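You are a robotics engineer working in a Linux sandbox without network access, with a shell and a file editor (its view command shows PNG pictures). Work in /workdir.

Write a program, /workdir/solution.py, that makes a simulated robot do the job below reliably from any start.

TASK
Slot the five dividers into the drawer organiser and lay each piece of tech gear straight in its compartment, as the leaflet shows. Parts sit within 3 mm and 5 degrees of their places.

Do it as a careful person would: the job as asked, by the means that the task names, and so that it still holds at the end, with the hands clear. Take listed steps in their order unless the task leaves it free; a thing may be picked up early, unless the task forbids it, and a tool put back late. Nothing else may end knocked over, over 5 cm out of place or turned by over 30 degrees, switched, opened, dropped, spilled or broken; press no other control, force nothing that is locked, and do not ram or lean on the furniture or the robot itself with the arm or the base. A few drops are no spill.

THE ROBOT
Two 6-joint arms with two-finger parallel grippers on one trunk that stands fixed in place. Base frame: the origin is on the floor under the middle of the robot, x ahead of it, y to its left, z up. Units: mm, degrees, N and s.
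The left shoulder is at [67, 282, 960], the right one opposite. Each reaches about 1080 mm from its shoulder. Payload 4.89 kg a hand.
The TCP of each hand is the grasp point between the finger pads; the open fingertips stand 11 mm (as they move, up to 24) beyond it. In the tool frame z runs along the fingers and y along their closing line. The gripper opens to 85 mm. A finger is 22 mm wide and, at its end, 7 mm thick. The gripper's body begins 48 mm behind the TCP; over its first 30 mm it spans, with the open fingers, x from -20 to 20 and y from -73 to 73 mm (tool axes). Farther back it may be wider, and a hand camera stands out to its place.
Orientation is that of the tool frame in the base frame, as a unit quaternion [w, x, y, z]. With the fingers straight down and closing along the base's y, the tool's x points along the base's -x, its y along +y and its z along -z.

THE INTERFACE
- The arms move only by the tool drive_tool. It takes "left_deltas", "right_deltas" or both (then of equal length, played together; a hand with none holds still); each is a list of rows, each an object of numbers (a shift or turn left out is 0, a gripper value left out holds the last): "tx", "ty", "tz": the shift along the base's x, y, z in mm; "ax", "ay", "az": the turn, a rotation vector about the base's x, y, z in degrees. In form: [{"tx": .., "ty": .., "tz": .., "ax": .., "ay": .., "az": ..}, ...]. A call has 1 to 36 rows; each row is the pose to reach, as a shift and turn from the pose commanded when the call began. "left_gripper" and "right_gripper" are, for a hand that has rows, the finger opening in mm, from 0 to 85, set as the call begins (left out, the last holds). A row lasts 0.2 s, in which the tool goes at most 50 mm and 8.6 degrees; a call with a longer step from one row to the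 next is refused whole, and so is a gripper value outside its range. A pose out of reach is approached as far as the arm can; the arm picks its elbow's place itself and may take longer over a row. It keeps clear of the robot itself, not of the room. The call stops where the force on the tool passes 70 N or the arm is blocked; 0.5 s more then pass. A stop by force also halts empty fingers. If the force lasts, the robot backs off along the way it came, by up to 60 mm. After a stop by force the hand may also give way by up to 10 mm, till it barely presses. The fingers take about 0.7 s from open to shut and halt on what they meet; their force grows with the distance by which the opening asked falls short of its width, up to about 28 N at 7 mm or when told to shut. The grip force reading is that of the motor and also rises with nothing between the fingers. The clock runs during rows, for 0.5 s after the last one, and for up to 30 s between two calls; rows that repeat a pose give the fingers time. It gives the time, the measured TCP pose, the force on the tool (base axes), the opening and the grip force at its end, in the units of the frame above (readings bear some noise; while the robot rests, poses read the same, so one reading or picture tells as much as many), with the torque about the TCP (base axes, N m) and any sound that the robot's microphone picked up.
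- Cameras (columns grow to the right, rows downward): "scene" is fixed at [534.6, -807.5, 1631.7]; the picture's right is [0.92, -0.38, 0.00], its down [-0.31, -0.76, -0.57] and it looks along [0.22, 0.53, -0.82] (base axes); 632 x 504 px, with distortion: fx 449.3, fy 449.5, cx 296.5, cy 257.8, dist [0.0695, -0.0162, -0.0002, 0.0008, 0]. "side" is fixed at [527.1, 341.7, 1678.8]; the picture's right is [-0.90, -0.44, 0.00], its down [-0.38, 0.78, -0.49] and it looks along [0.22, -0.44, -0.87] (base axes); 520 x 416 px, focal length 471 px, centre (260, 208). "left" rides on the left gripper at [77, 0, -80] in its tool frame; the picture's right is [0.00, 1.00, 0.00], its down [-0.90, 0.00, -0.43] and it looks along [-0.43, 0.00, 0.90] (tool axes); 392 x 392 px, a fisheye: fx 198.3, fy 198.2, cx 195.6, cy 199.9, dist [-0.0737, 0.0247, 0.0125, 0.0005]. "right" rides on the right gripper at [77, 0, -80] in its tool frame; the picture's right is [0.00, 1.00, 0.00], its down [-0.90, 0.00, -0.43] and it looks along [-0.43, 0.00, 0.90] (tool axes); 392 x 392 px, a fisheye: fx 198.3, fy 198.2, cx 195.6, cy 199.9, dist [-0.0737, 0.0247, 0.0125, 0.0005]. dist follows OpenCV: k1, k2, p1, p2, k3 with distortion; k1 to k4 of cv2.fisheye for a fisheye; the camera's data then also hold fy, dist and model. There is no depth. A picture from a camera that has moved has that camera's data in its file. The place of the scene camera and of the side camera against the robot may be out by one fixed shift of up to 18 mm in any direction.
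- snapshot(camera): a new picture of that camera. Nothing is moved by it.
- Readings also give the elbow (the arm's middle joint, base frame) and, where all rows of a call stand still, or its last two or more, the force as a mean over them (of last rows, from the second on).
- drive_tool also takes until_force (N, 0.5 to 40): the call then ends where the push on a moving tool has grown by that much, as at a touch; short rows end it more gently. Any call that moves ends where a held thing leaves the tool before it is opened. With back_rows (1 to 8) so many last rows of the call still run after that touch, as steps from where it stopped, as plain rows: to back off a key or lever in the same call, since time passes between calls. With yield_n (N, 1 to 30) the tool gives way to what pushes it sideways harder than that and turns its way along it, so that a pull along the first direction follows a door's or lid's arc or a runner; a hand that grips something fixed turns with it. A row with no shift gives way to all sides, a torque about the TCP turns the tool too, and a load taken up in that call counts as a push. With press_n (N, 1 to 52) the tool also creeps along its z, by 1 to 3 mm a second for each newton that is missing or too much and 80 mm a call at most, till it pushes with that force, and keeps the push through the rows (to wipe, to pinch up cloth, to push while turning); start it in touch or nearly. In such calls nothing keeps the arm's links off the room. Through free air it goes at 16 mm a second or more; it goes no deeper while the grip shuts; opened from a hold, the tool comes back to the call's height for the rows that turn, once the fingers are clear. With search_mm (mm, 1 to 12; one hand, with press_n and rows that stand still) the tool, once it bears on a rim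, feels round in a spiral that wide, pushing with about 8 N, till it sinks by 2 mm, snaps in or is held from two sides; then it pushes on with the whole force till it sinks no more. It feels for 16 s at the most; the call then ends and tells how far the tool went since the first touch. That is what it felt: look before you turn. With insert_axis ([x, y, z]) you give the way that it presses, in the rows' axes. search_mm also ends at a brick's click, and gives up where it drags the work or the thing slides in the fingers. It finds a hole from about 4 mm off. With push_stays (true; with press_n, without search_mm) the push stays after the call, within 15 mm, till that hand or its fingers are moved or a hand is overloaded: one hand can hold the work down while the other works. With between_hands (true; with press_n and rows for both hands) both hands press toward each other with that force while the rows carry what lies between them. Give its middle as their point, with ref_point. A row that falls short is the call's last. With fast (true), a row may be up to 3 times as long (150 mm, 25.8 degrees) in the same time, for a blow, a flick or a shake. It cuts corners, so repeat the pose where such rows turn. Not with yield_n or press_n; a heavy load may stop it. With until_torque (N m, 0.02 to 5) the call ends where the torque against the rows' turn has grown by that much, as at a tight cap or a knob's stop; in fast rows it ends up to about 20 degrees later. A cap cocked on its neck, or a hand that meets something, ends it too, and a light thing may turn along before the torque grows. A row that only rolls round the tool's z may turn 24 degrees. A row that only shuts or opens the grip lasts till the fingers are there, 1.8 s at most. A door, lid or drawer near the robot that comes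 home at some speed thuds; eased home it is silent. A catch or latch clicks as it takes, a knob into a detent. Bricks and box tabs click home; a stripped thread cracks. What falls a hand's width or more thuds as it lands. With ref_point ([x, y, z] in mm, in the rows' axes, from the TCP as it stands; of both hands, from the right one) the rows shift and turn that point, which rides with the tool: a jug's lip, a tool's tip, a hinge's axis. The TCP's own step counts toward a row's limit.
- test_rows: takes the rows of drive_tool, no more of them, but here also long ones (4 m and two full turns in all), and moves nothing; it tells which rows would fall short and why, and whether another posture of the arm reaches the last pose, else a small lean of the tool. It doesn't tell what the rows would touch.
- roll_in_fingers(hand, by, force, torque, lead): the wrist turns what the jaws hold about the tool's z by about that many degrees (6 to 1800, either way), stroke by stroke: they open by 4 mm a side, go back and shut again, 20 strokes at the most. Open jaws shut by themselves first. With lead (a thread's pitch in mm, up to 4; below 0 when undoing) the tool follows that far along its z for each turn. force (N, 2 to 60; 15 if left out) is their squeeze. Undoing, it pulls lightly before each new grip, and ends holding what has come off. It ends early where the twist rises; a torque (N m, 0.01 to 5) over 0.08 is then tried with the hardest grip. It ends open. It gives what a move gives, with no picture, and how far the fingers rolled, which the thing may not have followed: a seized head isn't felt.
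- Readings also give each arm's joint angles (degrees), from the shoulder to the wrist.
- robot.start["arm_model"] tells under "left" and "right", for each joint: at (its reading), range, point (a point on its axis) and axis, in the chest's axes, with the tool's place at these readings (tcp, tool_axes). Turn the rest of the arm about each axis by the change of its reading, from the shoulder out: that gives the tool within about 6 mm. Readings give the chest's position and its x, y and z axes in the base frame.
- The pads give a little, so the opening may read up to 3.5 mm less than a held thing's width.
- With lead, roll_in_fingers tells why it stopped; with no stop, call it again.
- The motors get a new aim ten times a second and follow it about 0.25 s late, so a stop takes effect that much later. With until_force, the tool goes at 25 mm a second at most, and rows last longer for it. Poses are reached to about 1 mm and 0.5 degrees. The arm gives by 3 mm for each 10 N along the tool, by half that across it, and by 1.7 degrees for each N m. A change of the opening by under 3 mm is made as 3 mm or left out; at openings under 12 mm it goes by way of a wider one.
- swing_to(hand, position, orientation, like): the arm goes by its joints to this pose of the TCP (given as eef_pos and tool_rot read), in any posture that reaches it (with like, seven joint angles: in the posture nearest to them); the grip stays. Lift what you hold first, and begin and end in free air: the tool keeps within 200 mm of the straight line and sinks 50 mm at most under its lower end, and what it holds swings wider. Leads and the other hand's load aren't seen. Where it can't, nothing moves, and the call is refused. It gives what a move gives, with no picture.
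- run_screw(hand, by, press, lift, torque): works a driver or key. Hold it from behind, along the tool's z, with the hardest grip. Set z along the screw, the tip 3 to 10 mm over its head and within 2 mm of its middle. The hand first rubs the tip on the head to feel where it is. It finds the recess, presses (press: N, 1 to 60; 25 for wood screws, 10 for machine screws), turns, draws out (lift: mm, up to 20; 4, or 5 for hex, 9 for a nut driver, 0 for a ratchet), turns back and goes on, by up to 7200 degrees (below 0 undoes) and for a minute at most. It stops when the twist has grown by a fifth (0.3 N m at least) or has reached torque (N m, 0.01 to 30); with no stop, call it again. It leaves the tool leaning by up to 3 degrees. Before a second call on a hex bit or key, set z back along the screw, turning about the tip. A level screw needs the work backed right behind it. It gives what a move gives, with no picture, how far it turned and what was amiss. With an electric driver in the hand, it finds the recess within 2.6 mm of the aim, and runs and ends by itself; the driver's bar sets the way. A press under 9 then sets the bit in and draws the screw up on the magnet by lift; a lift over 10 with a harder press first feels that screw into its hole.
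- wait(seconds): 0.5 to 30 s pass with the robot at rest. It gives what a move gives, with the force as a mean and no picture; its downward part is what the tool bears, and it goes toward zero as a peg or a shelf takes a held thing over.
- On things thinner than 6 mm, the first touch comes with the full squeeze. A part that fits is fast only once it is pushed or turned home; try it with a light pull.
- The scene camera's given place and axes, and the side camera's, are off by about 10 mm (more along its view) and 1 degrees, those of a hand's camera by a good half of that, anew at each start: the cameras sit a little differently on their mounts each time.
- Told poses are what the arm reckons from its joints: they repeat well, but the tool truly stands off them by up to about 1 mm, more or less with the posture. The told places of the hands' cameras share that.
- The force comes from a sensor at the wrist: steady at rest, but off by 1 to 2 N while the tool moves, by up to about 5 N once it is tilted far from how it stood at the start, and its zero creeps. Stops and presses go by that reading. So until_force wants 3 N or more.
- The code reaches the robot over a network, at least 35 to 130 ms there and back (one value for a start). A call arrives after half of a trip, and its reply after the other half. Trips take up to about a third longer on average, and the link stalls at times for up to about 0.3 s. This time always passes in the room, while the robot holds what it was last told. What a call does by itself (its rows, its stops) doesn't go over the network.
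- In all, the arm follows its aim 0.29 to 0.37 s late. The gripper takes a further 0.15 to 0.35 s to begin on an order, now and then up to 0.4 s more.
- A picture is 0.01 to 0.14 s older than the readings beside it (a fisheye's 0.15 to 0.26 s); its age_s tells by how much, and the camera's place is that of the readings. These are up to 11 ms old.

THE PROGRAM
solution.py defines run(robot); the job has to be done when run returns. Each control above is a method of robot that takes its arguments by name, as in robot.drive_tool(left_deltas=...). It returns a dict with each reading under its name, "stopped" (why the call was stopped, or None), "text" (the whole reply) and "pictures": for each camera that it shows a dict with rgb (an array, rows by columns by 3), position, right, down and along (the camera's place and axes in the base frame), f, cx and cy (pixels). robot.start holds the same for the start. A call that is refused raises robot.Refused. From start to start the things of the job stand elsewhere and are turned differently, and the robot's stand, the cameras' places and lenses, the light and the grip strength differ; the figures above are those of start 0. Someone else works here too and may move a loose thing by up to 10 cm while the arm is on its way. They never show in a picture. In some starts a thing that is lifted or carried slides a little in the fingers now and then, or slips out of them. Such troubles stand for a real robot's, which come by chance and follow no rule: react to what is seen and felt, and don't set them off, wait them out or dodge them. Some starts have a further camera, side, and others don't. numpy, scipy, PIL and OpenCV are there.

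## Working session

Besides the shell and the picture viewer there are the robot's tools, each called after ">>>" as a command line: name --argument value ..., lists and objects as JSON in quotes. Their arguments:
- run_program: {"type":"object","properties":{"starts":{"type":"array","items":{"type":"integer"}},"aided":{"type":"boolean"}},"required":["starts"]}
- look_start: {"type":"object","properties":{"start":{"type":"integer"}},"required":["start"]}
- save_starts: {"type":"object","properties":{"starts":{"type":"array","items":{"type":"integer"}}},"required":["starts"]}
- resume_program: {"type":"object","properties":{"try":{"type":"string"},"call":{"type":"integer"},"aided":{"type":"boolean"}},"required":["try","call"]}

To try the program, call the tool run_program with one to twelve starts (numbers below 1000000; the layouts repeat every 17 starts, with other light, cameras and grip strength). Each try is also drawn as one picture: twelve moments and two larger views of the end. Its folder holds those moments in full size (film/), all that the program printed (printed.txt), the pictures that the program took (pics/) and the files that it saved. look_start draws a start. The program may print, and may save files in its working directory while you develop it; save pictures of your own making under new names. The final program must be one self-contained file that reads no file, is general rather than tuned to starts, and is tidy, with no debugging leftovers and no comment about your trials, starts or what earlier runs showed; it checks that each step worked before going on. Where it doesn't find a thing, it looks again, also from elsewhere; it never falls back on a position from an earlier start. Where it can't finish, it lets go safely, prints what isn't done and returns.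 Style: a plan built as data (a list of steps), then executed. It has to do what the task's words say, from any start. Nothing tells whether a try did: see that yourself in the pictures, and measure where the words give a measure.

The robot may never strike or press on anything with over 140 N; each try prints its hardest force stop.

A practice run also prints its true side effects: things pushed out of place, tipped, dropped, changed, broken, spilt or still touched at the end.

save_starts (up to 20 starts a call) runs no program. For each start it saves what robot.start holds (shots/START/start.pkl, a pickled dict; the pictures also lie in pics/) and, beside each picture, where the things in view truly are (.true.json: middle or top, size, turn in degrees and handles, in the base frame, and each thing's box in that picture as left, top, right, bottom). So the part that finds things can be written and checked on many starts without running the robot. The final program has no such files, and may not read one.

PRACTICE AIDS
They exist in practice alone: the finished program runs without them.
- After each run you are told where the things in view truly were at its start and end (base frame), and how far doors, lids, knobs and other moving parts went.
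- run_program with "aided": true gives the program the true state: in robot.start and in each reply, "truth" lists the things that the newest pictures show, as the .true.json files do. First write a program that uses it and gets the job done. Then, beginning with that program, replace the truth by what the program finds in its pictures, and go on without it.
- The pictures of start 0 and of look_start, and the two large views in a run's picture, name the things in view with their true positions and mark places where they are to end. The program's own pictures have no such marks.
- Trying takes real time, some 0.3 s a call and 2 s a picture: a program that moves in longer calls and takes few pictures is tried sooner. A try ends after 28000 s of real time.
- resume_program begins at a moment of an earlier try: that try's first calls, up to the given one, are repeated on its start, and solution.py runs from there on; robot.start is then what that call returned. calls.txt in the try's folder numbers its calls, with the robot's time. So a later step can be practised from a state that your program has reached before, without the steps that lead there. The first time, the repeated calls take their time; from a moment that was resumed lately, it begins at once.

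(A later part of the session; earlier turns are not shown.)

```bash
cd /workdir && cat parts/e_finding.py && cat parts/g_job.py
```

```text
# ---------------------------------------------------------------- finding the gear

def likeness(tints, tint, shade=0.0):
    """How like one tint the tints are, from 0 to 1; their lightness may differ from it by shade."""
    tints = tints - np.clip(tints - tint, -shade, shade) * UP
    along = tints @ unit(np.array(tint))
    aside = np.linalg.norm(tints, axis=-1) ** 2 - along ** 2
    strength = np.tanh(1.3 * np.maximum(along, 0) / np.linalg.norm(tint))
    return strength * np.exp(-aside / (0.06 + 0.4 * np.abs(along)) ** 2)


class Map:
    """What the views show, from above, of a level rectangle round a centre."""
    STEP, YAWS = 3.0, range(0, 180, 10)

    def __init__(self, views, centre, reach, height):
        xs, ys = (np.arange(-r, r, self.STEP) for r in reach)
        self.grid = centre + np.stack(np.meshgrid(xs, ys, [0], indexing="ij"), -1)[:, :, 0]
        points = self.grid + height * UP
        shown = np.array([view.shows(points) for view in views], np.float32)
        self.weights = shown / np.maximum(shown.sum(0), 1)
        self.tints = np.array([view.tints(view.pixels(points)) for view in views])
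        colours = np.array([lookup(cv2.GaussianBlur(view.rgb, (0, 0), 0.8), view.pixels(points)) for view in views])
        dx, dy = np.gradient(colours, axis=(1, 2))
        slopes = [np.linalg.norm(dx * np.cos(a) + dy * np.sin(a), axis=-1) for a in np.radians(self.YAWS)]
        clear = np.tanh(np.maximum(slopes - np.roll(slopes, 9, 0), 0) / 10)
        self.edges = [cv2.dilate((way * self.weights).sum(0), np.ones((2, 2))) for way in clear]

    def blobs(self, thing):
        """The likeliest poses of the thing, by the colour and the four edges of its top."""
        def mean(layer, area):
            return cv2.filter2D(layer, -1, area / area.sum())

        offsets = np.moveaxis(np.mgrid[-22:23, -22:23], 0, -1) * self.STEP
        match, merits = (likeness(self.tints, thing.tint) * self.weights).sum(0), []
        for k, yaw in enumerate(self.YAWS):
            local = offsets @ turn(z=yaw)[:2, :2]
            beyond = np.concatenate([local, -local], -1) - np.tile(thing.size[:2], 2) / 2
            gap, side = beyond.max(-1), beyond.argmax(-1)
            edges = [mean(self.edges[(k + 9 * n) % 18], (np.abs(gap + 0.5) < 1.8) & (side == n)) for n in range(4)]
            colour = mean(match, gap < -3) - mean(match, (gap > 8) & (gap < 17))
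            merits.append((colour + np.min(edges, 0) + np.mean(edges, 0)) / 3)
        best, which = np.max(merits, 0), np.argmax(merits, 0)
        peaks = np.argwhere((best == cv2.dilate(best, np.ones((17, 17)))) & (best > max(0.25, 0.6 * best.max())))
        peaks = sorted(map(tuple, peaks), key=lambda peak: -best[peak])[:4]
        return [Frame(self.grid[peak], turn(z=self.YAWS[which[peak]])) for peak in peaks]


def mark_strength(thing, views, pose):
    """How clearly the thing's mark shows where this pose would have it, from -1 to 1."""
    middle, run, aside, weights = map(np.array, thing.mark)
    lines = middle + np.linspace(-1, 1, 9)[:, None] * run + np.array([0, -1, 1])[:, None, None] * aside
    levels = [lookup(view.rgb, view.pixels(pose(lines))).mean(1) @ weights
              for view in views if view.shows(pose(lines[0])).all()]
    return np.tanh(np.sum(np.reshape(levels, (-1, 3)) @ [1, -0.5, -0.5]) / max(len(levels), 1) / 25)


def colour_fill(thing, views, pose, shade=0.0):
    """How far the thing's colour fills its outline, from 0 to 1."""
    points = pose(thing.middle + (thing.bulk.points[::3] - thing.middle) * np.array([0.3, 0.55, 0.8])[:, None, None])
    return np.mean([likeness(view.tints(view.pixels(points)), thing.tint, shade).mean() for view in views
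                    if view.shows(points[0]).mean() > 0.5] or 0)


def clutter(thing, views, pose):
    """How far other colours than the table's lie round the thing's outline, from 0 to 1."""
    shares = []
    for view in views:
        _, pixels, normals, _ = view.edges(thing.shape, view.camera.inverse() @ pose)
        if len(pixels) > 30:
            middle = view.pixels(pose(thing.middle))
            outer = view.tints(middle + (pixels - middle) * 1.15 + 4 * normals)
            shares.append(np.tanh((outer[:, :2] ** 2).sum(1) / 0.05).mean())
    return np.mean(shares or 1)


def pinpoint(thing, views, guess, reach, yaws, screens=()):
    """The thing's pose near a guess, the right way round, and how well the views bear it out (0 to 1)."""
    def fit(start, near):
        start = search(thing.shape, views, start, near, 1.5, range(-4, 5, 2), screens=screens)
        return settle(thing.shape, views, start, screens=screens)

    pose, share = fit(search(thing.shape, views, guess, reach, 3, yaws, screens=screens), 3)
    if not thing.mark:
        return pose, share
    fits = [(pose, share), fit(pose @ flat(0, 0, thing.period / 2), 7.5)]
    fits = [(pose, share * (0.6 + 0.4 * mark_strength(thing, views, pose))) for pose, share in fits]
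    return max(fits, key=lambda fit: fit[1])


def candidates(things, views, centre, reach):
    """(merit, thing, pose) for whatever looks like one of the things within reach (x, y) of the centre."""
    low, high = (Map(views, centre, reach, height) for height in (19, 35))
    found = []
    for thing in things:
        outline = thing.shape.edges(300 * UP)[0]
        sway = 18 if thing.size[0] > 80 else 90
        yaws = [yaw + flip for yaw in range(-sway, sway + 1, 6) for flip in range(0, thing.period, 180)]
        for guess in (high if outline[:, 2].mean() > 27 else low).blobs(thing):
            pose, belief = pinpoint(thing, views, guess, 12, yaws)
            found.append((belief + 0.6 * (colour_fill(thing, views, pose) - clutter(thing, views, pose)), thing, pose))
    return [candidate for candidate in found if candidate[0] > 0.55]


def assign(found):
    """Gives each thing its best candidate that no other thing has a better claim to."""
    poses = {}
    for _, thing, pose in sorted(found, key=lambda candidate: -candidate[0]):
        taken = any(other.bulk.depth(there.inverse()(pose.p + 10 * UP)) < 8 for other, there in poses.items())
        if thing not in poses and not taken:
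            poses[thing] = pose
    return poses


# ---------------------------------------------------------------- what is where

CRUISE = 56         # the hand and its load travel at least this high over the table

# A view is (x, y, height, yaw) of the camera, in some frame on the table.
TRAY_VIEWS = [(0, 0, 320, -75), (-60, 0, 330, 0), (0, 0, 320, 75)]
CALIBRATION_VIEWS = [(20, 0, 250, -150), TRAY_VIEWS[0], (0, -110, 230, 0), (-20, 110, 230, 0), *TRAY_VIEWS[1:], (20, 0, 250, 150),
                     (-30, 130, 165, 80), (30, 130, 165, -100), (30, -130, 165, -100), (-30, -130, 165, 80)]
RACK_VIEWS = [(0, -40, 226, 150), (-50, 60, 226, 0), (-30, -120, 196, 0)]
SURVEY_VIEWS = [(0, 330, 290, 90), (160, 330, 290, 90), (60, 330, 290, 0)]
SECOND_SURVEY_VIEWS = [(-40, 280, 240, 0), (-20, 430, 240, 0), (130, 420, 240, 60), (190, 290, 240, 120)]
CHECK_VIEWS = [(0, 45, 175, -85), (0, -45, 175, 85)]
HUNT_VIEWS = [(-20, 90, 225, -90), (0, 0, 260, 0), (-90, 0, 225, 0), (-20, -90, 225, 90), (50, 0, 225, 120)]


class Table:
    """What is known of the things on the table, and the steps that find it out."""

    def __init__(self, robot):
        self.right, self.left = self.arms = Arm(robot, "right"), Arm(robot, "left")
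        self.dividers, self.gear = dividers(), gear()
        self.tray = self.rack = self.leaflet = self.busy = None
        self.sightings = []

    def known(self, but=None):
        return [thing for thing in self.dividers + self.gear if thing.pose and thing is not but]

    def in_tray(self, pose):
        return TRAY.solids[0].depth(self.tray.inverse()(pose.p) * [1, 1, 0]) < 0.1

    def scene(self, but):
        """All that is in the way of a hand that moves one thing. Nothing is known of the table beyond the gear."""
        fixed = ((TRAY_WALLS, self.tray), (RACK_PARTS, self.rack), ([LEAFLET_STAND], self.leaflet))
        edge = min([thing.pose.p[1] for thing in self.known()] + [self.tray.p[1] - 400])
        return Scene([(solid, frame) for solids, frame in fixed for solid in solids]
                     + [(thing.bulk, thing.pose) for thing in self.known(but)],
                     [(solid, self.tray) for solid in GROUNDS] + [(RACK_PARTS[1], self.rack)],
                     [(box((0, 2000), (-300, -60), (0, 130), 1000), flat(0, edge, 0, TABLE))])

    # ---- getting about

    def use(self, arm):
        """Parks the other arm, so that this one has the table to itself."""
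        if self.busy is not arm:
            self.park(self.left if arm is self.right else self.right)
            self.busy = arm

    def park(self, arm):
        self.travel(arm, Frame([500, arm.side * 500, TABLE + 250], tool_axes(0)), 120)

    def travel(self, arm, goal, height=CRUISE, **options):
        """Rises, crosses the table, round the leaflet if need be, and comes down to the goal."""
        def raised(pose):
            return arm.within(pose.shifted(max(0, top - pose(outline)[:, 2].min()) * UP))

        top = max([TABLE + height] + [thing.pose(thing.skin)[:, 2].max() + 10 for thing in self.known()])
        outline, speed = arm.outline(), 1 if arm.load is None else 0.7
        route = [raised(arm.aim), raised(goal)]
        leaflet = [(LEAFLET_STAND, self.leaflet)] if self.leaflet else []
        if any(clearance(pose(outline), leaflet) < 12 for pose in arm.line(*route)[:-1]):
            lane = self.leaflet.p[0] - 200
            route[1:1] = [pose.shifted([min(0, lane - pose.p[0]), 0, 0]) for pose in route]
        crossing = [raised(pose) for start, end in zip(route, route[1:]) for pose in arm.line(start, end, 0.99 * speed)]
        arm.go(route[0], route[0], *crossing, route[-1], goal, **options)

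    def views(self, arm, origin, places):
        """The pictures from a list of views, or from as near to them as the arm gets."""
        self.use(arm)
        views = []
        for x, y, height, yaw in places:
            spot, yaw = origin([x, y, 0]), origin.yaw + yaw
            heading = arm.posture(arm.viewpoint(spot, height, yaw))[0]
            pose = arm.viewpoint(spot, height, heading + np.clip(wrap(yaw - heading), -160, 160))
            self.travel(arm, pose, opening=85 if arm.load is None else None)
            views.append(arm.look(self.tray))
        return views

    # ---- finding the organiser and the rack

    def find_tray(self, arm):
        """Roughly where the organiser stands."""
        origin = Frame(self.tray.p if self.tray else (730, -160, TABLE))
        for x, y in ((-50, 0), (-50, -100), (-50, 100), (-110, 0)):
            view, = self.views(arm, origin, [(x, y, 320, 0)])
            guess = search(TRAY, [view], origin @ flat(x + 50, y), (104, 168), 8, range(-24, 25, 3), range(-27, 28, 9))
            camera = view.camera.inverse()
            if align(TRAY, [view], lambda x: [camera @ guess @ nudge(x)], (9, 9, 9, 2, 2, 2), (6, 4, 3, 2))[1] > 0.65:
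                return guess.at_height(origin.p[2])
        raise Trouble("the organiser wasn't found")

    def feel_floor(self, arm, tray):
        """The organiser's frame, at the height at which the shut fingers feel its floor."""
        over = Frame(tray([-50, 110 * arm.side, 90]), tool_axes(0))
        arm.go(arm.within(over.shifted(70 * UP)), over, over.shifted(-35 * UP), opening=0)
        for _ in range(3):
            felt = arm.feel(over.shifted(-78 * UP), 4)
            level = arm.pose.p[2] - tip_length(0) - FLOOR
            if felt and abs(level - TABLE) < 4:
                arm.go(over, rest=0)
                return tray.at_height(level)
        raise Trouble("the organiser's floor wasn't felt")

    def take_bearings(self, arm):
        """Calibrates the hand's camera on the organiser's rim, and makes both arms agree on where that stands."""
        for _ in range(3):
            TAG("calibrate")
            guess = self.feel_floor(arm, self.find_tray(arm))
            heading = arm.posture(Frame(guess.p, DOWN))[0]
            views = self.views(arm, guess, [(x, y + 30 * arm.side, z, heading + yaw) for x, y, z, yaw in CALIBRATION_VIEWS])
            mount, tray, share = calibrate(TRAY, views, guess)
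            LOG(arm.name, mount.p.round(2), rotvec(mount.R).round(2), tray.p.round(2), round(tray.yaw, 2), share)
            if share > 0.8:
                arm.mount, self.tray = mount, self.tray or tray
                if offset(tray, self.tray)[0] < 5:
                    return arm.correct(self.tray @ tray.inverse())
                self.follow_tray(self.right)
        raise Trouble(f"the {arm.name} camera couldn't be calibrated")

    def follow_tray(self, arm):
        """Finds the organiser anew."""
        TAG("tray")
        guess = self.find_tray(arm)
        views = self.views(arm, guess, TRAY_VIEWS)
        tray, share = settle(TRAY, views, search(TRAY, views, guess, 30, 3, range(-4, 5)), (4, 3, 2, 1.5, 1.5))
        LOG("  TRAY", (self.tray.inverse() @ tray).p.round(1), round((self.tray.inverse() @ tray).yaw, 2), round(share, 2))
        if share < 0.6:
            raise Setback("the organiser wasn't seen clearly")
        self.shift_tray(tray)

    def shift_tray(self, tray):
        """Takes the organiser, with all that is in it, to stand here."""
        for thing in self.known():
            if self.in_tray(thing.pose):
                thing.pose = tray @ self.tray.inverse() @ thing.pose
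        self.tray = tray

    def tray_in(self, views):
        """Where the views show the organiser, or None if that isn't where it was."""
        tray, share = settle(TRAY, views, self.tray, (4, 3, 2, 1.5))
        LOG("  tray", (self.tray.inverse() @ tray).p.round(1), round((self.tray.inverse() @ tray).yaw, 2), round(share, 2))
        shift, angle = offset(tray, self.tray)
        return tray if share > 0.6 and shift + 2 * angle < (2 if views[1:] else 2.5) else None

    def find_rack(self):
        """Finds the rack with the dividers that still stand in it, and gives the views."""
        TAG("rack")
        racked = [divider for divider in self.dividers if divider.slot]
        shape, views, guess = rack_shape(racked), [], self.rack or self.tray @ flat(160, 0, -90, FLOOR)
        for aside, enough in ((0, 0.78), (-80, 0.72), (80, 0.62)):
            views += self.views(self.right, guess @ flat(aside, -abs(aside) / 2, 90), RACK_VIEWS)
            rack = search(shape, views, guess, (130, abs(aside) + 52), 4, range(-12, 13, 2))
            rack, share = settle(shape, views, rack, (4, 3, 2, 1.5))
            LOG("rack", (guess.inverse() @ rack).p.round(1), round((guess.inverse() @ rack).yaw, 2), round(share, 2))
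            if share > enough:
                self.rack = rack
                for divider in racked:
                    divider.pose = rack @ divider.slot
                return views
        for divider in racked if self.rack else ():
            divider.slot, divider.last, divider.pose = None, self.rack(divider.slot.p), None
        raise Setback("the rack wasn't found")

    def find_leaflet(self):
        """Finds the rack, and the leaflet that stands behind it."""
        views = self.find_rack()
        screens = [(divider.bulk, divider.pose) for divider in self.dividers]
        guess = search(LEAFLET, views, flat(990, self.tray.p[1], 0, self.tray.p[2]), (40, 150), 5, (-3, 0, 3), screens=screens)
        self.leaflet, share = settle(LEAFLET, views, guess, (6, 4, 3, 2), screens)
        LOG("leaflet", self.leaflet.p.round(1), round(self.leaflet.yaw, 2), share)

    # ---- finding the loose things

    def survey(self, arm, places):
        """Looks on the arm's side of the organiser for the gear, unless all is found."""
        if not all(thing.pose for thing in self.gear):
            TAG("survey")
            views = self.views(arm, self.tray, [(x, y * arm.side, z, yaw * arm.side) for x, y, z, yaw in places])
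            self.sightings += candidates(self.gear, views, self.tray([110, arm.side * 370, 0]), (270, 210))
            poses = assign(self.sightings)
            for thing in self.gear:
                thing.pose, thing.last = poses.get(thing), self.tray.p
            LOG("survey", [thing.name for thing in self.gear if not thing.pose], [ERR(thing, thing.pose, 3) for thing in poses])

    def sight(self, thing, grasp):
        """Looks straight down on a piece of gear that stands on the table."""
        TAG("top " + thing.name)
        arm, before = grasp.arm, thing.pose
        yaw, heading = split((before @ grasp.take).R)[0], arm.posture(before @ grasp.take)[0]
        if np.linalg.norm((arm.viewpoint(before.p, 170, yaw) @ CAMERA_IN_TOOL).p[:2] - before.p[:2]) > 15:
            yaw = heading + np.copysign(140, wrap(yaw - heading))
        view, = self.views(arm, Frame(before.p), [(0, 0, 170, yaw)])
        pose, belief = pinpoint(thing, [view], before, 12, range(-9, 10, 3))
        LOG("  sight", (before.inverse() @ pose).p.round(1), round((before.inverse() @ pose).yaw, 1), round(belief, 2), round(colour_fill(thing, [view], pose), 2), "truth", ERR(thing, pose))
        NOTE(pose=(pose.p, pose.R))
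        if belief < 0.45:
            raise Setback("it isn't where it was")
        check_top(thing, [view], pose)
        thing.pose, face = pose, np.multiply(*top_pattern(thing, view, pose))
        if thing.face is None and not thing.tumbled and face.std() > 1.8:
            thing.face = face

    def miss(self, thing):
        """How far the thing lies from its place, as a share of what the task allows."""
        if not thing.pose or not thing.upright or abs(thing.pose.p[2] - self.tray.p[2] - FLOOR) > 1:
            return np.inf
        shift, angle = offset(thing.pose, self.tray @ thing.place, thing.period)
        return max(shift / 3, angle / 5)

    def inspect(self, thing, arm):
        """Measures a thing in the organiser against the rim in the same pictures, from more sides if it seems off."""
        for places in (CHECK_VIEWS, CHECK_VIEWS + HUNT_VIEWS):
            TAG("check " + thing.name)
            views = self.views(arm, thing.pose, places)
            tray = self.tray_in(views)
            if tray:
                self.shift_tray(halfway(self.tray, tray))
            else:
                self.follow_tray(arm)
            seen = tray @ self.tray.inverse() if tray else Frame()
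            pose, belief = settle(thing.crest, views, seen @ thing.pose) if thing.crest else \
                pinpoint(thing, views, seen @ thing.pose, 6, (-4, 0, 4), self.scene(thing).obstacles)
            NOTE(pose=(thing.pose.p, thing.pose.R))
            LOG("  check", len(views), (seen @ self.tray @ thing.place).inverse()(pose.p)[:2].round(1), round(wrap(pose.yaw - (seen @ self.tray @ thing.place).yaw, thing.period), 1), round(belief, 2), "truth", MISS(thing))
            if belief > 0.45:
                check_top(thing, views, pose)
                thing.pose = seen.inverse() @ pose
                if tray and self.miss(thing) < 0.5:
                    return
        if belief <= 0.45:
            raise Setback("it doesn't lie as it was put")

    def likeliest(self, thing, views, spot):
        """The thing's likeliest pose, in any attitude, near the spot, and its merit. Known things count for less."""
        scene = self.scene(thing)
        for view in views:
            view.discount([(Shape(TRAY_WALLS), self.tray), (Shape(RACK_PARTS), self.rack)]
                          + [(other.shape, other.pose) for other in self.known(thing)])
            view.blank(LEAFLET.solids[0], self.leaflet)
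        guesses = divider_guesses(thing, views, spot, scene) if thing.crest else \
            rummage(thing.shape, thing.size, thing.tint, views, spot, scene)
        return best_pose(thing, views, guesses, scene)

    def hunt(self, thing):
        """Finds a thing in whatever attitude it lies, looking first where it was last."""
        spots = [self.tray([x, y, 0]) for x in (-30, 170) for y in range(-450, 451, 180)]
        found = []
        for spot in [np.r_[thing.last[:2], self.tray.p[2]], *sorted(spots, key=lambda spot: np.linalg.norm(spot - thing.last))]:
            arm = min(self.arms, key=lambda arm: np.linalg.norm(arm.base - spot))
            TAG("lost " + thing.name)
            views = self.views(arm, Frame([min(spot[0], self.leaflet.p[0] - 90), *spot[1:]]), HUNT_VIEWS)
            NOTE(at=(spot, np.eye(3)), world=[(t.name, t.pose.p, t.pose.R) for t in self.known()], rack=(self.rack.p, self.rack.R), leaflet=(self.leaflet.p, self.leaflet.R))
            if np.linalg.norm(spot - self.tray.p) < 260 and not self.tray_in(views):
                self.follow_tray(arm)
            found.append(self.likeliest(thing, views, spot))
            LOG("  hunt", spot.round(), "->", self.tray.inverse()(found[-1][0](thing.middle)).round(1), found[-1][0].R[2].round(2), round(found[-1][0].yaw), "merit", round(found[-1][1], 2), "truth", ERR(thing, found[-1][0]))
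            pose, merit = max(found, key=lambda fit: fit[1])
            if merit > 0.92 - 0.018 * len(found):
                thing.pose = pose
                thing.tumbled = not thing.upright
                return
        raise Trouble("it wasn't found")
```

```bash
cd /workdir && cat parts/h_job.py
```

```text
# ---------------------------------------------------------------- the job

ATTEMPTS = 12
ROOM = 45       # how far the organiser is drawn away from a divider that has fallen behind it


class Job(Table):
    """The steps that move things."""
    held = None     # the grasp by which the busy arm holds its load
    drawn = False   # whether the organiser has been drawn away from the rack

    # ---- choosing the next move

    def free_spots(self, scene):
        """The roomiest spot on the table on each side of the organiser."""
        def merit(spot):
            return min(np.linalg.norm(edges - spot.p[:2], axis=1).min(), 110) - np.linalg.norm(spot.p - self.tray.p) / 20

        edges = np.vstack([frame(solid.points)[:, :2] for solid, frame in scene.obstacles])
        return [max((flat(x, self.tray.p[1] + side * y, 0, self.tray.p[2]) for x in range(680, 861, 15) for y in range(240, 391, 15)), key=merit)
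                for side in (-1, 1)]

    def rests(self, thing, scene, turns):
        """The poses on the free spots, turned in these ways, in which the thing lies firmly and has room."""
        poses = [spot @ Frame(np.abs(axes[2]) @ thing.size / 2 * UP - axes @ thing.middle, axes)
                 for spot in self.free_spots(scene) for axes in turns if np.abs(axes[2]) @ thing.size < 45]
        return [pose for pose in poses if clearance(pose(thing.skin), scene.obstacles) > 8]

    def anywhere(self, thing, scene):
        """(cost, pose) for every way to lay the thing down on the table; a divider lies flat there."""
        turns = [axes for axes in CUBE_TURNS if not thing.crest or axes[2, 1]]
        return sorted(((2 - 2 * pose.R[2, 2], pose) for pose in self.rests(thing, scene, turns)), key=lambda goal: goal[0])

    def choose(self, thing):
        """The best move towards the thing's place: straight there, or by way of the table or the other hand. May be None."""
        def cheapest(moves):
            return min(filter(None, moves), key=lambda move: move.cost, default=None)

        def carry(thing, grasps, goals):
            return cheapest(best_carry(arm, thing, grasps, goals, scene) for arm in self.arms)

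        scene, upright = self.scene(thing), upright_grasps(thing)
        home = [(0, self.tray @ thing.place @ flat(0, 0, yaw)) for yaw in range(0, 360, thing.period)]
        move, goals = carry(thing, upright, home), home
        if not thing.crest and self.miss(thing) < 8:
            return move
        if not thing.crest and (not move or move.cost > 4):
            rests = self.rests(thing, scene, [turn(z=yaw) for yaw in range(0, 360, 90)])
            onwards = [(carry(replace(thing, pose=pose), upright, home), pose) for pose in rests]
            goals = sorted(((onward.cost + 2.5, pose) for onward, pose in onwards if onward), key=lambda goal: goal[0])
            move = cheapest([move, carry(thing, upright, goals)])
        if move and (thing.upright or move.cost < 12):
            return move
        lying, spot = lying_grasps(thing), self.tray([0, 290, 0])
        exchanges = [best_exchange(giver, taker, thing, lying, goals, scene, spot) for giver, taker in (self.arms, self.arms[::-1])]
        return cheapest(exchanges) or move or carry(thing, lying, self.anywhere(thing, scene))

    # ---- handling one thing

    def grip(self, thing, grasp, tool):
        """Goes in along the fingers and closes them on the thing."""
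        arm = grasp.arm
        thing.slot = None
        met = arm.feel(tool, 5) and arm.feel(tool, 11) and np.linalg.norm(arm.pose.p - tool.p) > 2
        if not met:
            arm.set_fingers(max(0, grasp.width - (4.5 if thing.soft else 10)))
        LOG("  closed", met, (arm.pose.p - tool.p).round(1), arm.opening, round(grasp.width, 1), arm.squeeze)
        if met or not max(2, grasp.width - 4) < arm.opening < grasp.width + 3.5:
            thing.tried += (tool,)
            arm.withdraw(grasp.opening)
            raise Setback("the fingers met something" if met else "the fingers didn't close on it")
        arm.load, self.held = grasp.hold.inverse()(thing.bulk.points), grasp

    def pick(self, thing, grasp, wary):
        """Lifts the thing; if wary, only after a last look has shown it still in its place."""
        arm, tool = grasp.arm, thing.pose @ grasp.take
        self.use(arm)
        self.travel(arm, arm.within(tool @ Frame([0, 0, 45 / tool.R[2, 2]])), opening=grasp.opening, rest=4)
        if wary:
            TAG("hover " + thing.name)
            pose, share = settle(thing.crest or thing.shape, [arm.look(self.tray)], thing.pose, (5, 4, 3, 2))
            LOG("  hover", (thing.pose.inverse() @ pose).p.round(1), round(offset(pose, thing.pose)[1], 1), round(share, 2))
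            NOTE(pose=(thing.pose.p, thing.pose.R))
            if share < 0.45 or offset(pose, thing.pose)[0] > 5:
                raise Moved("it seems to have been moved")
        self.grip(thing, grasp, tool)
        way = max(thing.pose.R[:, 2], -thing.pose.R[:, 2], key=UP.dot)
        thing.pose = thing.last = None
        arm.go(arm.within(tool.shifted(30 * (way if thing.crest and way[2] > 0.95 else UP))), speed=0.3, rest=0)

    def hand_over(self, thing, move):
        first, second = move.grasps
        giver, taker, tool = first.arm, second.arm, move.meeting @ second.hold
        self.travel(giver, move.meeting @ first.hold, 100)
        try:
            self.travel(taker, tool @ Frame([0, 0, -160]), 120, opening=second.opening)
            taker.go(tool @ Frame([0, 0, -45]))
            self.grip(thing, second, tool)
        except Setback:
            taker.withdraw(second.opening, 110)
            self.park(taker)
            raise
        giver.withdraw(first.width + 20, 140)
        self.use(taker)

    def bring_over(self, thing, place):
        """Carries the thing over a place in the organiser, following that if it has moved. Gives the goal and the view."""
        arm = self.busy
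        for last in (False, True):
            if leaving(self.held, arm, self.tray @ place, self.scene(thing)) == np.inf:
                raise Setback("the organiser has been moved out of reach")
            self.travel(arm, (self.tray @ place @ self.held.hold).shifted(42 * UP), rest=4)
            TAG("over " + thing.name)
            view = arm.look(self.tray)
            NOTE(hold=(self.held.hold.p, self.held.hold.R))
            LOG("  over", ERR(thing, arm.pose @ self.held.hold.inverse()), (arm.pose.p - (self.tray @ place @ self.held.hold).p).round(1), rotvec(arm.pose.R @ (self.tray @ place @ self.held.hold).R.T).round(2))
            if last or self.tray_in([view]):
                return self.tray @ place, view
            self.follow_tray(arm)

    def lower(self, goal, force):
        """Feels the way down with the thing in the hand, and gives the height over the goal at which it bears."""
        arm, tool = self.busy, goal @ self.held.hold
        for _ in range(2):
            arm.feel(tool.shifted(-5 * UP), force)
            LOG("  down", (arm.pose.p - tool.p).round(1), arm.opening)
            if arm.pose.p[2] < tool.p[2] + 2.5:
                break
        return arm.pose.p[2] - tool.p[2]

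    def release(self, thing, goal):
        """Lets go, with the fingers no wider than there is room for, or they would jam and lift the dividers."""
        arm, width, obstacles = self.busy, self.busy.opening, self.scene(thing).obstacles
        rooms = [hand_clearance(goal @ self.held.hold @ flat(0, y), width, obstacles) for y in (0, -1, 1)]
        arm.load = None
        if max(rooms) < 1.3:
            # The opening can't change by less than 3 mm, so a narrow one is reached from a wider one.
            arm.set_fingers(width + 6)
            arm.set_fingers(width + 0.9)
            LOG("  narrow", arm.opening, arm.squeeze)
        for _ in range(3):
            if arm.squeeze > 3 or arm.opening < width + 0.5:
                arm.set_fingers(arm.opening + np.clip(2 * rooms[0] - 1, 2.6, 4.5))
        LOG("  release", width, np.round(rooms, 1), arm.opening, arm.squeeze)
        arm.back_off()
        thing.pose, thing.last = goal if goal.R[2, 2] > 0.99 else None, goal.p

    def set_down(self, thing, goal):
        """Lowers the thing in the hand onto the goal till it bears, and lets go."""
        if self.in_tray(goal):
            goal, _ = self.bring_over(thing, self.tray.inverse() @ goal)
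        else:
            self.travel(self.busy, (goal @ self.held.hold).shifted(42 * UP))
        if self.lower(goal, 4) > 14 and self.in_tray(goal):
            raise Setback("it doesn't go all the way down")
        self.release(thing, goal)

    def slot_in(self, divider, goal):
        """Slots the divider in one end after the other, shaking it a little so that each finds its gap."""
        def trace(steps, **options):
            """Each step: shift along, shift aside, height of the first end, height of the second."""
            self.busy.go(*[goal @ Frame([end * along, aside, (first + second) / 2],
                                        turn(y=end * np.degrees((second - first) / divider.size[0]))) @ self.held.hold
                           for along, aside, first, second in steps], rest=0, **options)

        place = self.tray.inverse() @ goal
        for end, play in ((1, 1.5), (-1, 2.2), (1, 3)):
            goal, view = self.bring_over(divider, place)
            shifts = [np.clip(settle(shape, [view], pose, (5, 4, 3, 2, 1.5), spreads=(3, 3, 0.001))[0].p - pose.p, -3, 3)
                      for shape, pose in ((TRAY, self.tray), (divider.crest, view.tool @ self.held.hold.inverse()))]
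            LOG("  shifts", (np.array(shifts) @ goal.R)[:, :2].round(1).tolist())
            goal = goal.shifted(shifts[0] - shifts[1])
            shake = [(play * swing, 27.5 - k * 0.9) for k, swing in enumerate((1, -1, 0.8, -0.6, 0.3, 0))]
            trace([(-play - 0.5, 0, 36, 40), (-play - 0.5, 0, 27.5, 38), (play, 0, 27.5, 37)]
                  + [(play, aside, height, 36) for aside, height in shake] + [(play, 0, 23, 28)]
                  + [(play / 2, aside, 23, height) for aside, height in shake], speed=0.035)
            if self.lower(goal, 6) < 11:
                self.release(divider, self.tray @ place)
                return self.follow_tray(self.busy)
            # A caught end has turned the divider in the fingers. Dabbing each end on the rim levels it.
            trace([(0, 0, 50, 50)] + [(along, 0, height, height) for along in (5, -5) for height in (50, 28.5, 50)], speed=0.1)
        raise Setback("it doesn't go all the way down")

    def rake(self, thing, askew=False):
        """Draws a thing square against a side, or else to the middle of its room. Tells whether it found a way.

        With askew, the fingers hook over a side that is free and draw it off the one that it lies against.
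        """
        def run(way):
            steps = np.arange(0.5, 60, 0.5)
            return next((step for step in steps if clearance(skin + step * way, scene.obstacles) < min(gap, 0) - 0.3), 60)

        scene, skin, (lying, size) = self.scene(thing), thing.pose(thing.bulk.points), thing.lying(thing.pose)
        yaw, gap = (thing.pose @ lying).yaw, clearance(skin, scene.obstacles)
        skew = wrap(yaw - self.tray.yaw, 90) * self.in_tray(thing.pose)
        along, across, _ = turn(z=yaw - skew).T
        shifts = sorted((way * (run(way) - run(-way)) / 2 for way in (across, along)), key=np.linalg.norm, reverse=True)
        if abs(skew) > 3:
            swing = size[0] / 2 * np.sin(np.radians(abs(skew)))
            shifts[:0] = [way * (run(way) + swing) for way in sorted((across, -across), key=run)]
        if thing.crest:
            outward = (thing.pose(thing.middle) - self.rack.p) / 4
            shifts += [way * run(way) for way in sorted((along, -along), key=lambda way: -run(way) - way @ outward)]
        strokes = [(shift, shift) for shift in shifts if np.linalg.norm(shift) > 1.2]
        if askew:
            strokes = [(way, shift + way * min(run(way), 0.7 * np.linalg.norm(shift))) for _, shift in strokes
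                       for way in sorted(np.cross([UP, -UP], unit(shift)), key=run, reverse=True)]
        for (way, shift), arm in itertools.product(strokes, self.arms):
            tool = rake_pose(arm, thing, way, scene)
            if tool and thing.tries(tool) < 2:
                LOG("  rake", arm.name, shift.round(1), tool.p.round(1))
                self.use(arm)
                self.travel(arm, tool.shifted(10 * UP), opening=0, rest=4)
                arm.feel(tool.shifted(-8 * UP), 3)
                arm.go(arm.aim.shifted(-1.2 * UP), rest=0)
                arm.go(arm.aim.shifted(shift), speed=0.05)
                arm.back_off()
                thing.pose, thing.last, thing.tried = None, thing.pose.p, (*thing.tried, tool)
                return True
        return False

    def slide_tray(self, distance):
        """Takes the organiser by its near wall and slides it this far towards the rack."""
        arm, tool = self.right, self.tray @ tool_on((-118, 32, 4, 18), 90, 0, 0)
        self.use(arm)
        self.travel(arm, tool.shifted(25 * UP), opening=24)
        if not arm.feel(tool, 6):
            arm.set_fingers(0)
        gripped = 2 < arm.opening < 8
        if gripped:
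            arm.go(tool.shifted(distance * self.tray.R[:, 0]), speed=0.08)
            self.drawn = distance < 0
        LOG("  slide", distance, arm.opening)
        arm.withdraw(24)
        self.follow_tray(arm)
        if not gripped:
            raise Setback("the fingers didn't close on the organiser's wall")

    def return_tray(self):
        if self.drawn:
            self.slide_tray(min(ROOM, self.tray.inverse()(self.rack.p)[0] - 148))

    def advance(self, thing, wary):
        """Makes one move that brings the thing nearer to its place."""
        if thing.slot:
            self.find_rack()
        elif thing.crest and not self.drawn and BEHIND_TRAY.depth(self.tray.inverse()(thing.pose(thing.middle))) < 0:
            thing.pose, thing.last = None, thing.pose(thing.middle)
            return self.slide_tray(-ROOM)
        move = self.choose(thing)
        standing = move and thing.upright and not self.in_tray(thing.pose)
        if standing and not thing.crest:
            self.sight(thing, move.grasps[0])
            move = self.choose(thing)
        awkward = not move or move.cost > (4 if self.miss(thing) < 8 else 16)
        if awkward and self.rake(thing) or not move and self.rake(thing, askew=True):
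            return
        if not move:
            raise Trouble("no way to take it was found")
        LOG(thing.name, [(g.arm.name, float(round(g.opening, 1)), np.round(np.hstack(split((pose @ g.take).R))).tolist(), g.take.p.round(1).tolist()) for g, pose in zip(move.grasps, (thing.pose, move.goal))], "cost", round(move.cost, 1), "to", self.tray.inverse()(move.goal.p).round(), move.goal.R[2].round(1))
        self.pick(thing, move.grasps[0], wary and standing)
        if move.meeting:
            self.hand_over(thing, move)
        inside = self.in_tray(move.goal)
        (self.slot_in if inside and thing.crest else self.set_down)(thing, move.goal)
        if inside:
            self.inspect(thing, self.busy)

    def recover(self, thing):
        """After a setback: lays on the table what is still held, lifts the hand and forgets how the thing lies."""
        arm, scene = self.busy, self.scene(thing)
        if arm.load is not None:
            with suppress(Setback):
                costs = [(cost + leaving(self.held, arm, goal, scene), goal) for cost, goal in self.anywhere(thing, scene)]
                cost, goal = min(costs, key=lambda way: way[0], default=(np.inf, None))
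                if cost < np.inf:
                    return self.set_down(thing, goal)
            self.let_go(arm)
        if thing.pose:
            thing.pose, thing.last = None, thing.pose(thing.middle)
        elif thing.last is None:
            thing.last = arm.pose.p
        arm.go(arm.within(arm.aim.at_height(max(arm.aim.p[2], TABLE + 140))))

    def let_go(self, arm):
        """Lowers what the hand holds till it bears on something, and lets go."""
        with suppress(Setback):
            if arm.load is not None:
                any(arm.feel(arm.aim.at_height(TABLE), 4) for _ in range(3))
                arm.withdraw(arm.opening + 4)

    def put_in(self, thing, check=False):
        """Moves the thing till it is seen to lie in its place; with check, it is first looked at afresh."""
        wary, enough = True, 0.9 if thing.crest else 0.8 if check else 0.7
        for attempt in range(ATTEMPTS):
            try:
                if not thing.pose and not thing.slot:
                    self.hunt(thing)
                elif check and attempt == 0 and self.in_tray(thing.pose):
                    self.inspect(thing, self.right)
                miss = self.miss(thing)
                if miss < enough:
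                    if thing.crest:
                        thing.pose = self.tray @ thing.place
                    return
                enough = min(enough + 0.1 * (miss < 2), 0.95)
                self.advance(thing, wary)
                wary = True
            except Setback as setback:
                print(f"{thing.name}: {setback}")
                LOG("  SETBACK", setback)
                wary = not isinstance(setback, Moved)
                self.recover(thing)
        raise Trouble("too many attempts have failed")

    def stand_back(self):
        for arm in self.arms:
            self.let_go(arm)
            with suppress(Setback):
                self.park(arm)


def plan(job):
    """The steps, each as (what it does, whether the later ones need it, method, arguments)."""
    return [
        ("calibrate the right hand", True, job.take_bearings, job.right),
        ("find the dividers", True, job.find_leaflet),
        ("find the gear on the right", True, job.survey, job.right, SURVEY_VIEWS),
        ("calibrate the left hand", True, job.take_bearings, job.left),
        ("find the gear on the left", True, job.survey, job.left, SURVEY_VIEWS),
        *[("look again for missing gear", False, job.survey, arm, SECOND_SURVEY_VIEWS) for arm in job.arms[::-1]],
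        *[step for thing in job.dividers for step in ((f"slot in {thing.name}", True, job.put_in, thing),
                                                      ("put the organiser back if it made room", False, job.return_tray))],
        *[(f"lay in the {thing.name}", False, job.put_in, thing) for thing in job.gear],
        *[(f"check the {thing.name}", False, job.put_in, thing, True) for thing in job.gear],
    ]


def run(robot):
    job = Job(robot)
    for what, needed, step, *arguments in plan(job):
        try:
            step(*arguments)
        except (Trouble, robot.Refused) as trouble:
            print(f"Couldn't {what}: {trouble}")
            LOG("  GAVE UP", what, trouble)
            if needed:
                break
            job.stand_back()
    job.stand_back()
    undone = [thing.name for thing in job.dividers + job.gear if job.miss(thing) > 1]
    print("Not in place: " + ", ".join(undone) if undone else "All is in place.")
```

```bash
cd /workdir && cat parts/d_arm.py parts/f_grasps.py
```

```text
# ---------------------------------------------------------------- moving an arm

def split(axes):
    """The yaw and the lean (a level rotation vector) of the tool's axes."""
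    across = np.cross(-UP, axes[:, 2])
    lean = unit(across) * np.degrees(np.arctan2(np.linalg.norm(across), -axes[2, 2]))
    return Frame(R=turn(*-lean) @ axes @ DOWN).yaw, lean


class Arm:
    """One arm with its gripper and camera."""

    def __init__(self, robot, name):
        self.robot, self.name = robot, name
        self.side = 1 if name == "left" else -1
        self.mount, self.bias, self.load = Frame(), Frame(), None
        self.read(robot.start)
        self.aim, self.asked = self.pose, self.opening
        model = robot.start["arm_model"][name]
        base, shoulder, _, elbow, wrist, bend, flange = np.array(model["point"])
        normal, hand = unit(np.array(model["axis"][1])), np.array(model["tool_axes"][2])
        links = np.diff([shoulder, elbow, wrist], axis=0)
        self.base = base + robot.start["chest position"]
        self.stretch = np.linalg.norm(np.cross(links, normal), axis=1).sum()
        self.sidestep = (bend - base) @ normal
        self.wrist_link = np.linalg.norm(np.cross(flange - bend, hand))
        self.hand_length = (model["tcp"] - bend) @ hand

    def read(self, reply):
        w, *xyz = reply[self.name + "_tool_rot"]
        self.pose = self.bias @ Frame(reply[self.name + "_eef_pos"], Rotation.from_quat([*xyz, w]).as_matrix())
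        self.opening, self.squeeze = reply[self.name + "_gripper_width"], reply[self.name + "_finger_force"]

    def correct(self, bias):
        """From now on, takes every pose that the arm tells as moved by the bias."""
        self.bias, self.pose, self.aim, self.base = bias, bias @ self.pose, bias @ self.aim, bias(self.base)

    def outline(self):
        """Points all over the hand and what it holds, in the tool's axes."""
        hand = gripper_points(round(self.opening))
        return np.r_[hand, self.load] if self.load is not None else hand

    def posture(self, pose):
        """The heading of the arm, the length it has to spare, and the wrist's roll for a pose."""
        wrist = pose.p - self.hand_length * pose.R[:, 2] - self.base
        heading = np.arctan2(wrist[1], wrist[0]) - np.arcsin(self.sidestep / np.hypot(*wrist[:2]))
        normal = np.array([-np.sin(heading), np.cos(heading), 0])
        link = unit(np.cross(pose.R[:, 2], normal))
        spare = self.stretch - np.linalg.norm(wrist - self.wrist_link * link - self.sidestep * normal)
        return np.degrees(heading), spare, np.degrees(np.arccos(np.clip(-link @ pose.R[:, 0], -1, 1)))

    def reaches(self, *poses):
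        return all(spare > 5 and roll < 166 for _, spare, roll in map(self.posture, poses))

    def within(self, pose):
        """The pose, drawn towards the arm's base as far as its reach demands."""
        back = unit((self.base - pose.p) * [1, 1, 0])
        while self.posture(pose)[1] < 8:
            pose = pose.shifted(4 * back)
        return pose

    def viewpoint(self, spot, height, yaw):
        """The upright pose that has the camera at this height over the spot."""
        return self.within(Frame(spot + height * UP, tool_axes(yaw)) @ Frame(-CAMERA_IN_TOOL.p))

    def line(self, start, goal, speed=1.0):
        """The poses of the rows from start to goal; the wrist rolls the way that its range allows."""
        (yaw0, lean0), (yaw1, lean1) = split(start.R), split(goal.R)
        heading0, heading1 = self.posture(start)[0], self.posture(goal)[0]
        yaw0, yaw1 = heading0 + wrap(yaw0 - heading0), heading1 + wrap(yaw1 - heading1)
        swing = np.hypot(yaw1 - yaw0, np.linalg.norm(lean1 - lean0))
        count = int(np.ceil(max(np.linalg.norm(goal.p - start.p) / 40, swing / 6.5, 1e-3) / speed))
        return [Frame(start.p + f * (goal.p - start.p),
                      turn(*lean0 + f * (lean1 - lean0)) @ turn(z=yaw0 + f * (yaw1 - yaw0)) @ DOWN)
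                for f in np.arange(1, count + 1) / count]

    def drive(self, poses, opening=None, **options):
        """Runs one call through the poses. Gives the reason if it stopped early."""
        steps = [np.array([pose.p - self.aim.p, rotvec(pose.R @ self.aim.R.T)]) @ self.bias.R for pose in poses]
        rows = [dict(zip(("tx", "ty", "tz", "ax", "ay", "az"), step.ravel().tolist())) for step in steps]
        if opening is not None:
            options[self.name + "_gripper"] = self.asked = float(np.clip(opening, 0, 85))
        reply = self.robot.drive_tool(**{self.name + "_deltas": rows}, **options)
        self.read(reply)
        start, goal, stopped = self.aim, poses[-1], reply["stopped"]
        lost = self.load is not None and (self.opening < self.asked + 1.5 or "left the tool" in (stopped or ""))
        if stopped and "row's line" in stopped:
            way = unit(goal.p - start.p)
            self.aim = start.shifted(way * ((self.pose.p - start.p) @ way))
        elif stopped or not self.reaches(goal) and np.linalg.norm(self.pose.p - goal.p) > 3:
            self.aim = self.pose
        else:
            self.aim = goal
        if lost:
            self.load = None
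            raise Setback("it slipped out of the fingers")
        return stopped

    def move(self, *goals, speed=1.0, opening=None, rest=2):
        """Goes through the goals in straight lines and comes to rest. Gives the reason of a stop."""
        poses = []
        for goal in goals:
            poses += self.line(poses[-1] if poses else self.aim, goal, speed)
        for first in range(0, len(poses), 22):
            last = first + 22 >= len(poses)
            stopped = self.drive(poses[first:first + 22] + poses[-1:] * (rest * last), opening)
            opening = None
            if stopped:
                return stopped
        if rest:
            # Stops leave the commanded pose a little unsure; at rest, the measured one tells it best.
            self.aim = Frame(0.6 * self.aim.p + 0.4 * self.pose.p, turn(*0.4 * rotvec(self.pose.R @ self.aim.R.T)) @ self.aim.R)
        return None

    def go(self, *goals, **options):
        """A move through free air."""
        stopped = self.move(*goals, **options)
        if stopped:
            raise Setback(f"the {self.name} arm was stopped: {stopped}")

    def feel(self, goal, force):
        """Goes slowly towards the goal till the push has grown by force. Tells whether it stopped."""
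        return bool(self.drive(self.line(self.aim, goal, 0.07)[:36], until_force=force))

    def set_fingers(self, opening):
        self.drive([self.aim] * 6, opening)

    def back_off(self, distance=50):
        self.move(self.within(self.aim @ Frame([0, 0, -distance])), speed=0.3)

    def withdraw(self, opening, distance=50):
        """Lets go and backs off along the fingers."""
        self.load = None
        self.set_fingers(opening)
        self.back_off(distance)

    def look(self, tray):
        return View(self.robot.snapshot(camera=self.name)["pictures"][self.name], self, tray)

# ---------------------------------------------------------------- choosing how to move a thing

@dataclass
class Scene:
    """Lists of (solid, frame): the hand must keep off the obstacles and grounds, and should off the fences."""
    obstacles: list
    grounds: list
    fences: list


@dataclass
class Grasp:
    """take and hold are the tool's pose in the thing's frame: as the fingers close, and once it is lifted."""
    cost: float
    take: Frame
    hold: Frame
    width: float
    arm: Arm = None
    opening: float = None


@dataclass
class Move:
    """A thing is taken by the first grasp and set down at the goal by the last; two hands pass it at the meeting."""
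    cost: float
    grasps: list
    goal: Frame
    meeting: Frame = None


def tool_on(grip, yaw, pitch, roll):
    """The tool's pose in a thing's frame with the pads on the grip and no fingertip below its height."""
    x, y, width, height = grip
    tip = tip_length(width)
    pads = Frame([x, y, 0], tool_axes(yaw, pitch, roll)) @ Frame([0, 0, 11 - tip])
    corners = pads([(a, b * (width / 2 + 5), tip) for a in (-11, 11) for b in (-1, 1)])
    return pads.shifted((height - corners[:, 2].min()) * UP)


def leaning(grips, top, pitches, rolls, frame=Frame()):
    """The grasps, plainest first, at a list of (cost, grip, yaw), in every lean that has both fingertips below the top."""
    return sorted((Grasp(cost + (pitch / 22) ** 2 + abs(pitch) / 40 + abs(roll) / 2.5,
                         frame @ tool_on(grip, yaw + flip, pitch, roll), frame @ tool_on(grip, yaw + flip, pitch, 0), grip[2])
                   for cost, grip, yaw in grips for flip in (0, 180) for pitch in pitches for roll in rolls
                   if grip[3] + (grip[2] + 5) * np.sin(np.radians(abs(roll))) < top - 2),
                  key=lambda grasp: grasp.cost)


@lru_cache(maxsize=None)
def upright_grasps(thing):
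    """The grasps with which the thing can be set down the right way up."""
    x, y, width, height = thing.grip
    length, _, top = thing.size
    shifts = np.linspace(-1, 1, 9 if thing.crest else 3) if thing.play else [0]
    grips = [(abs(shift) * 1.5, (x + shift * thing.play, y, width, height), 0) for shift in shifts]
    if not thing.crest:
        grips.append((2.5, (x, y, width, (height + top - 9) / 2), 0))
    if length < 70:
        grips += [(4 * (length > width) + abs(shift) / 4, (0, y + shift, length, height), 90) for shift in (0, -4, 4)]
    return leaning(grips, top - 2, (-45, -30, -20, -10, 0, 10, 20, 30, 45), (-16, -12, -8, -4, 0, 4, 8, 12, 16))


def lying_grasps(thing):
    """Grasps from above on the thing as it lies now."""
    def grip_at(axes, along, height):
        frame = lying @ Frame(R=axes)
        pad = [(along + x, 0, height + z) for x in (-9, 0, 9) for z in (1, 2, 8, 15)]
        spans = np.hstack([solid.span(frame([along, -1e4, height]), frame(pad)) for solid in thing.body])
        ys = (spans[:, spans[0] < spans[1]] - 1) * 1e4
        return (*axes[:2] @ [along, (ys.max() + ys.min()) / 2, 0], np.ptp(ys), height) if ys.size else None

    lying, size = thing.lying(thing.pose)
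    heights = (-5, 0.8) if size[2] < 10 else (max(4, size[2] - 45), max(size[2] - 26, size[2] / 2 - 2), size[2] - 5.5)
    grips = [(abs(shift) + rank ** 3, grip_at(turn(z=yaw), shift * min(span / 3, 72), height), yaw)
             for yaw, span in ((0, size[0]), (90, size[1])) for shift in (-1, -0.5, 0, 0.5, 1)
             for rank, height in enumerate(heights)]
    return leaning([way for way in grips if way[1] and way[1][2] < 70], size[2], range(-45, 46, 15), (-12, 0, 12), lying)


def crowding(gap):
    """The cost of a narrow gap; the fingers' taper finds its way past a slight overlap."""
    return max(0, 5 - gap) ** 2 / 6 + 20 * max(0, 0.2 - gap) if gap > -1 else np.inf


def taking(grasp, arm, thing, scene):
    """The grasp as this arm would make it on the thing where it lies, or None."""
    tool = thing.pose @ grasp.take
    between = tool([(x, y, tip_length(grasp.width) - 2) for x in (-9, 9) for y in np.linspace(-0.5, 0.5, 30) * grasp.width])
    if tool.R[2, 2] > -0.55 or not arm.reaches(tool, tool.shifted(35 * UP)) or clearance(between, scene.obstacles) < -0.8 \
            or hand_clearance(tool, grasp.width, scene.grounds) < 0.2 or hand_clearance(tool, grasp.width, scene.obstacles) < -0.5:
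        return None
    obstacles = scene.obstacles + [(solid, thing.pose) for solid in thing.body]
    slant = 14 * abs(grasp.take.R[:, 1] @ grasp.hold.R[:, 2])
    cost, _, opening = min((crowding(hand_clearance(tool, opening, obstacles)), -opening, opening)
                           for opening in np.minimum(grasp.width + slant + np.array([2, 3, 5, 7, 10, 14]), 85))
    cost += 2 * (opening < grasp.width + 2.5) + max(0, -hand_clearance(tool, opening, scene.fences)) / 15 + arm.posture(tool)[2] / 600
    cost += 8 * max(0, tool.R[2, 2] - grasp.take.R[2, 2])
    cost += 3 * thing.tries(tool)
    return replace(grasp, cost=grasp.cost + cost, arm=arm, opening=opening) if cost < np.inf else None


def leaving(grasp, arm, goal, scene):
    """The cost of setting a thing down at the goal with this grasp."""
    tool = goal @ grasp.hold
    if tool.R[2, 2] > -0.55 or not arm.reaches(tool, tool.shifted(45 * UP)) \
            or hand_clearance(tool, grasp.width, scene.grounds) < 0.2:
        return np.inf
    gap = hand_clearance(tool, grasp.width, scene.obstacles)
    return arm.posture(tool)[2] / 600 + crowding(gap + 0.6) / 3 if gap > -0.4 else np.inf


def best_carry(arm, thing, grasps, goals, scene, limit=np.inf):
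    """The cheapest move of one arm to one of a list of (cost, goal), or None if none costs less than the limit."""
    best = None
    for grasp in grasps if goals else ():
        if grasp.cost + goals[0][0] >= limit:
            break
        grasp = taking(grasp, arm, thing, scene)
        for extra, goal in goals if grasp else ():
            cost = grasp.cost + extra
            if cost < limit and (cost := cost + leaving(grasp, arm, goal, scene)) < limit:
                best, limit = Move(cost, [grasp], goal), cost
    return best


def meeting_place(thing, first, second, spot):
    """A pose over the spot in which two hands can hold the thing at once by these grasps, or None."""
    ahead, across = first.hold.R[:, 2] + second.hold.R[:, 2], (second.hold.R[:, 2] - first.hold.R[:, 2]) * first.arm.side
    if not -0.7 < first.hold.R[:, 2] @ second.hold.R[:, 2] < 0.3:
        return None
    for (still, opening), (moving, room) in itertools.permutations(((first.hold, first.width), (second.hold, second.width))):
        obstacles = [(solid, still) for solid in gripper_solids(round(opening))]
        if any(hand_clearance(moving @ Frame([0, 0, -back]), min(room + wider, 85), obstacles) < 5
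               for back, wider in ((0, 0), (0, 20), (30, 20))):
            return None
    for lean in (0, 20, 40, -15):
        axes = turn(y=-lean) @ np.array([np.cross(unit(ahead), unit(across)), unit(across), -unit(ahead)])
        meeting = Frame(spot - axes @ (first.hold.p + second.hold.p) / 2, axes)
        meeting = meeting.shifted((spot[2] + 120 - meeting(thing.skin)[:, 2].min()) * UP)
        if all(grasp.arm.reaches(meeting @ grasp.hold) for grasp in (first, second)):
            return meeting
    return None


def best_exchange(giver, taker, thing, grasps, goals, scene, spot, limit=np.inf):
    """The cheapest move in which one hand passes the thing to the other, or None if none costs less than the limit."""
    firsts = list(itertools.islice(filter(None, (taking(grasp, giver, thing, scene) for grasp in grasps)), 200))
    seconds = [(grasp.cost + extra + leaving(grasp, taker, goal, scene), replace(grasp, arm=taker, opening=min(grasp.width + 20, 85)), goal)
               for grasp in (upright_grasps(thing) if firsts else ()) if np.allclose(grasp.take.R, grasp.hold.R)
               for extra, goal in goals]
    seconds = {id(grasp.hold): (cost, grasp, goal) for cost, grasp, goal in sorted(seconds, key=lambda way: -way[0])}
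    moves = [Move(first.cost + cost, [first, second], goal) for first in firsts for cost, second, goal in seconds.values()]
    for move in sorted(moves, key=lambda move: move.cost):
        if move.cost >= limit:
            break
        move.meeting = meeting_place(thing, *move.grasps, spot)
        if move.meeting:
            return move
    return None


def rake_pose(arm, thing, way, scene):
    """Where shut, leaning fingers hook over the thing's far top edge so as to draw it along a level way, or None."""
    frame = flat(*thing.pose(thing.middle)[:2], np.degrees(np.arctan2(way[1], way[0])))
    skin = frame.inverse()(thing.pose(thing.skin))
    skin = skin[np.abs(skin[:, 1]) < 12]
    far = skin[:, 0].min()
    top = skin[skin[:, 0] < far + 12, 2].max()
    for (overhang, lean), flip in itertools.product(((5, 26), (3, 26), (3, 18), (1.5, 26), (1.5, 14)), (1, -1)):
        edge = [far - overhang, 0, top - overhang * np.tan(np.radians(lean)) - 1]
        tool = frame @ Frame(edge, turn(y=-lean) @ tool_axes(90 - 90 * flip)) @ Frame([-11 * flip, 0, -tip_length(0)])
        if arm.reaches(tool, tool.shifted(30 * UP)) and hand_clearance(tool, 0, scene.obstacles) > 0.3:
            return tool
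    return None
```

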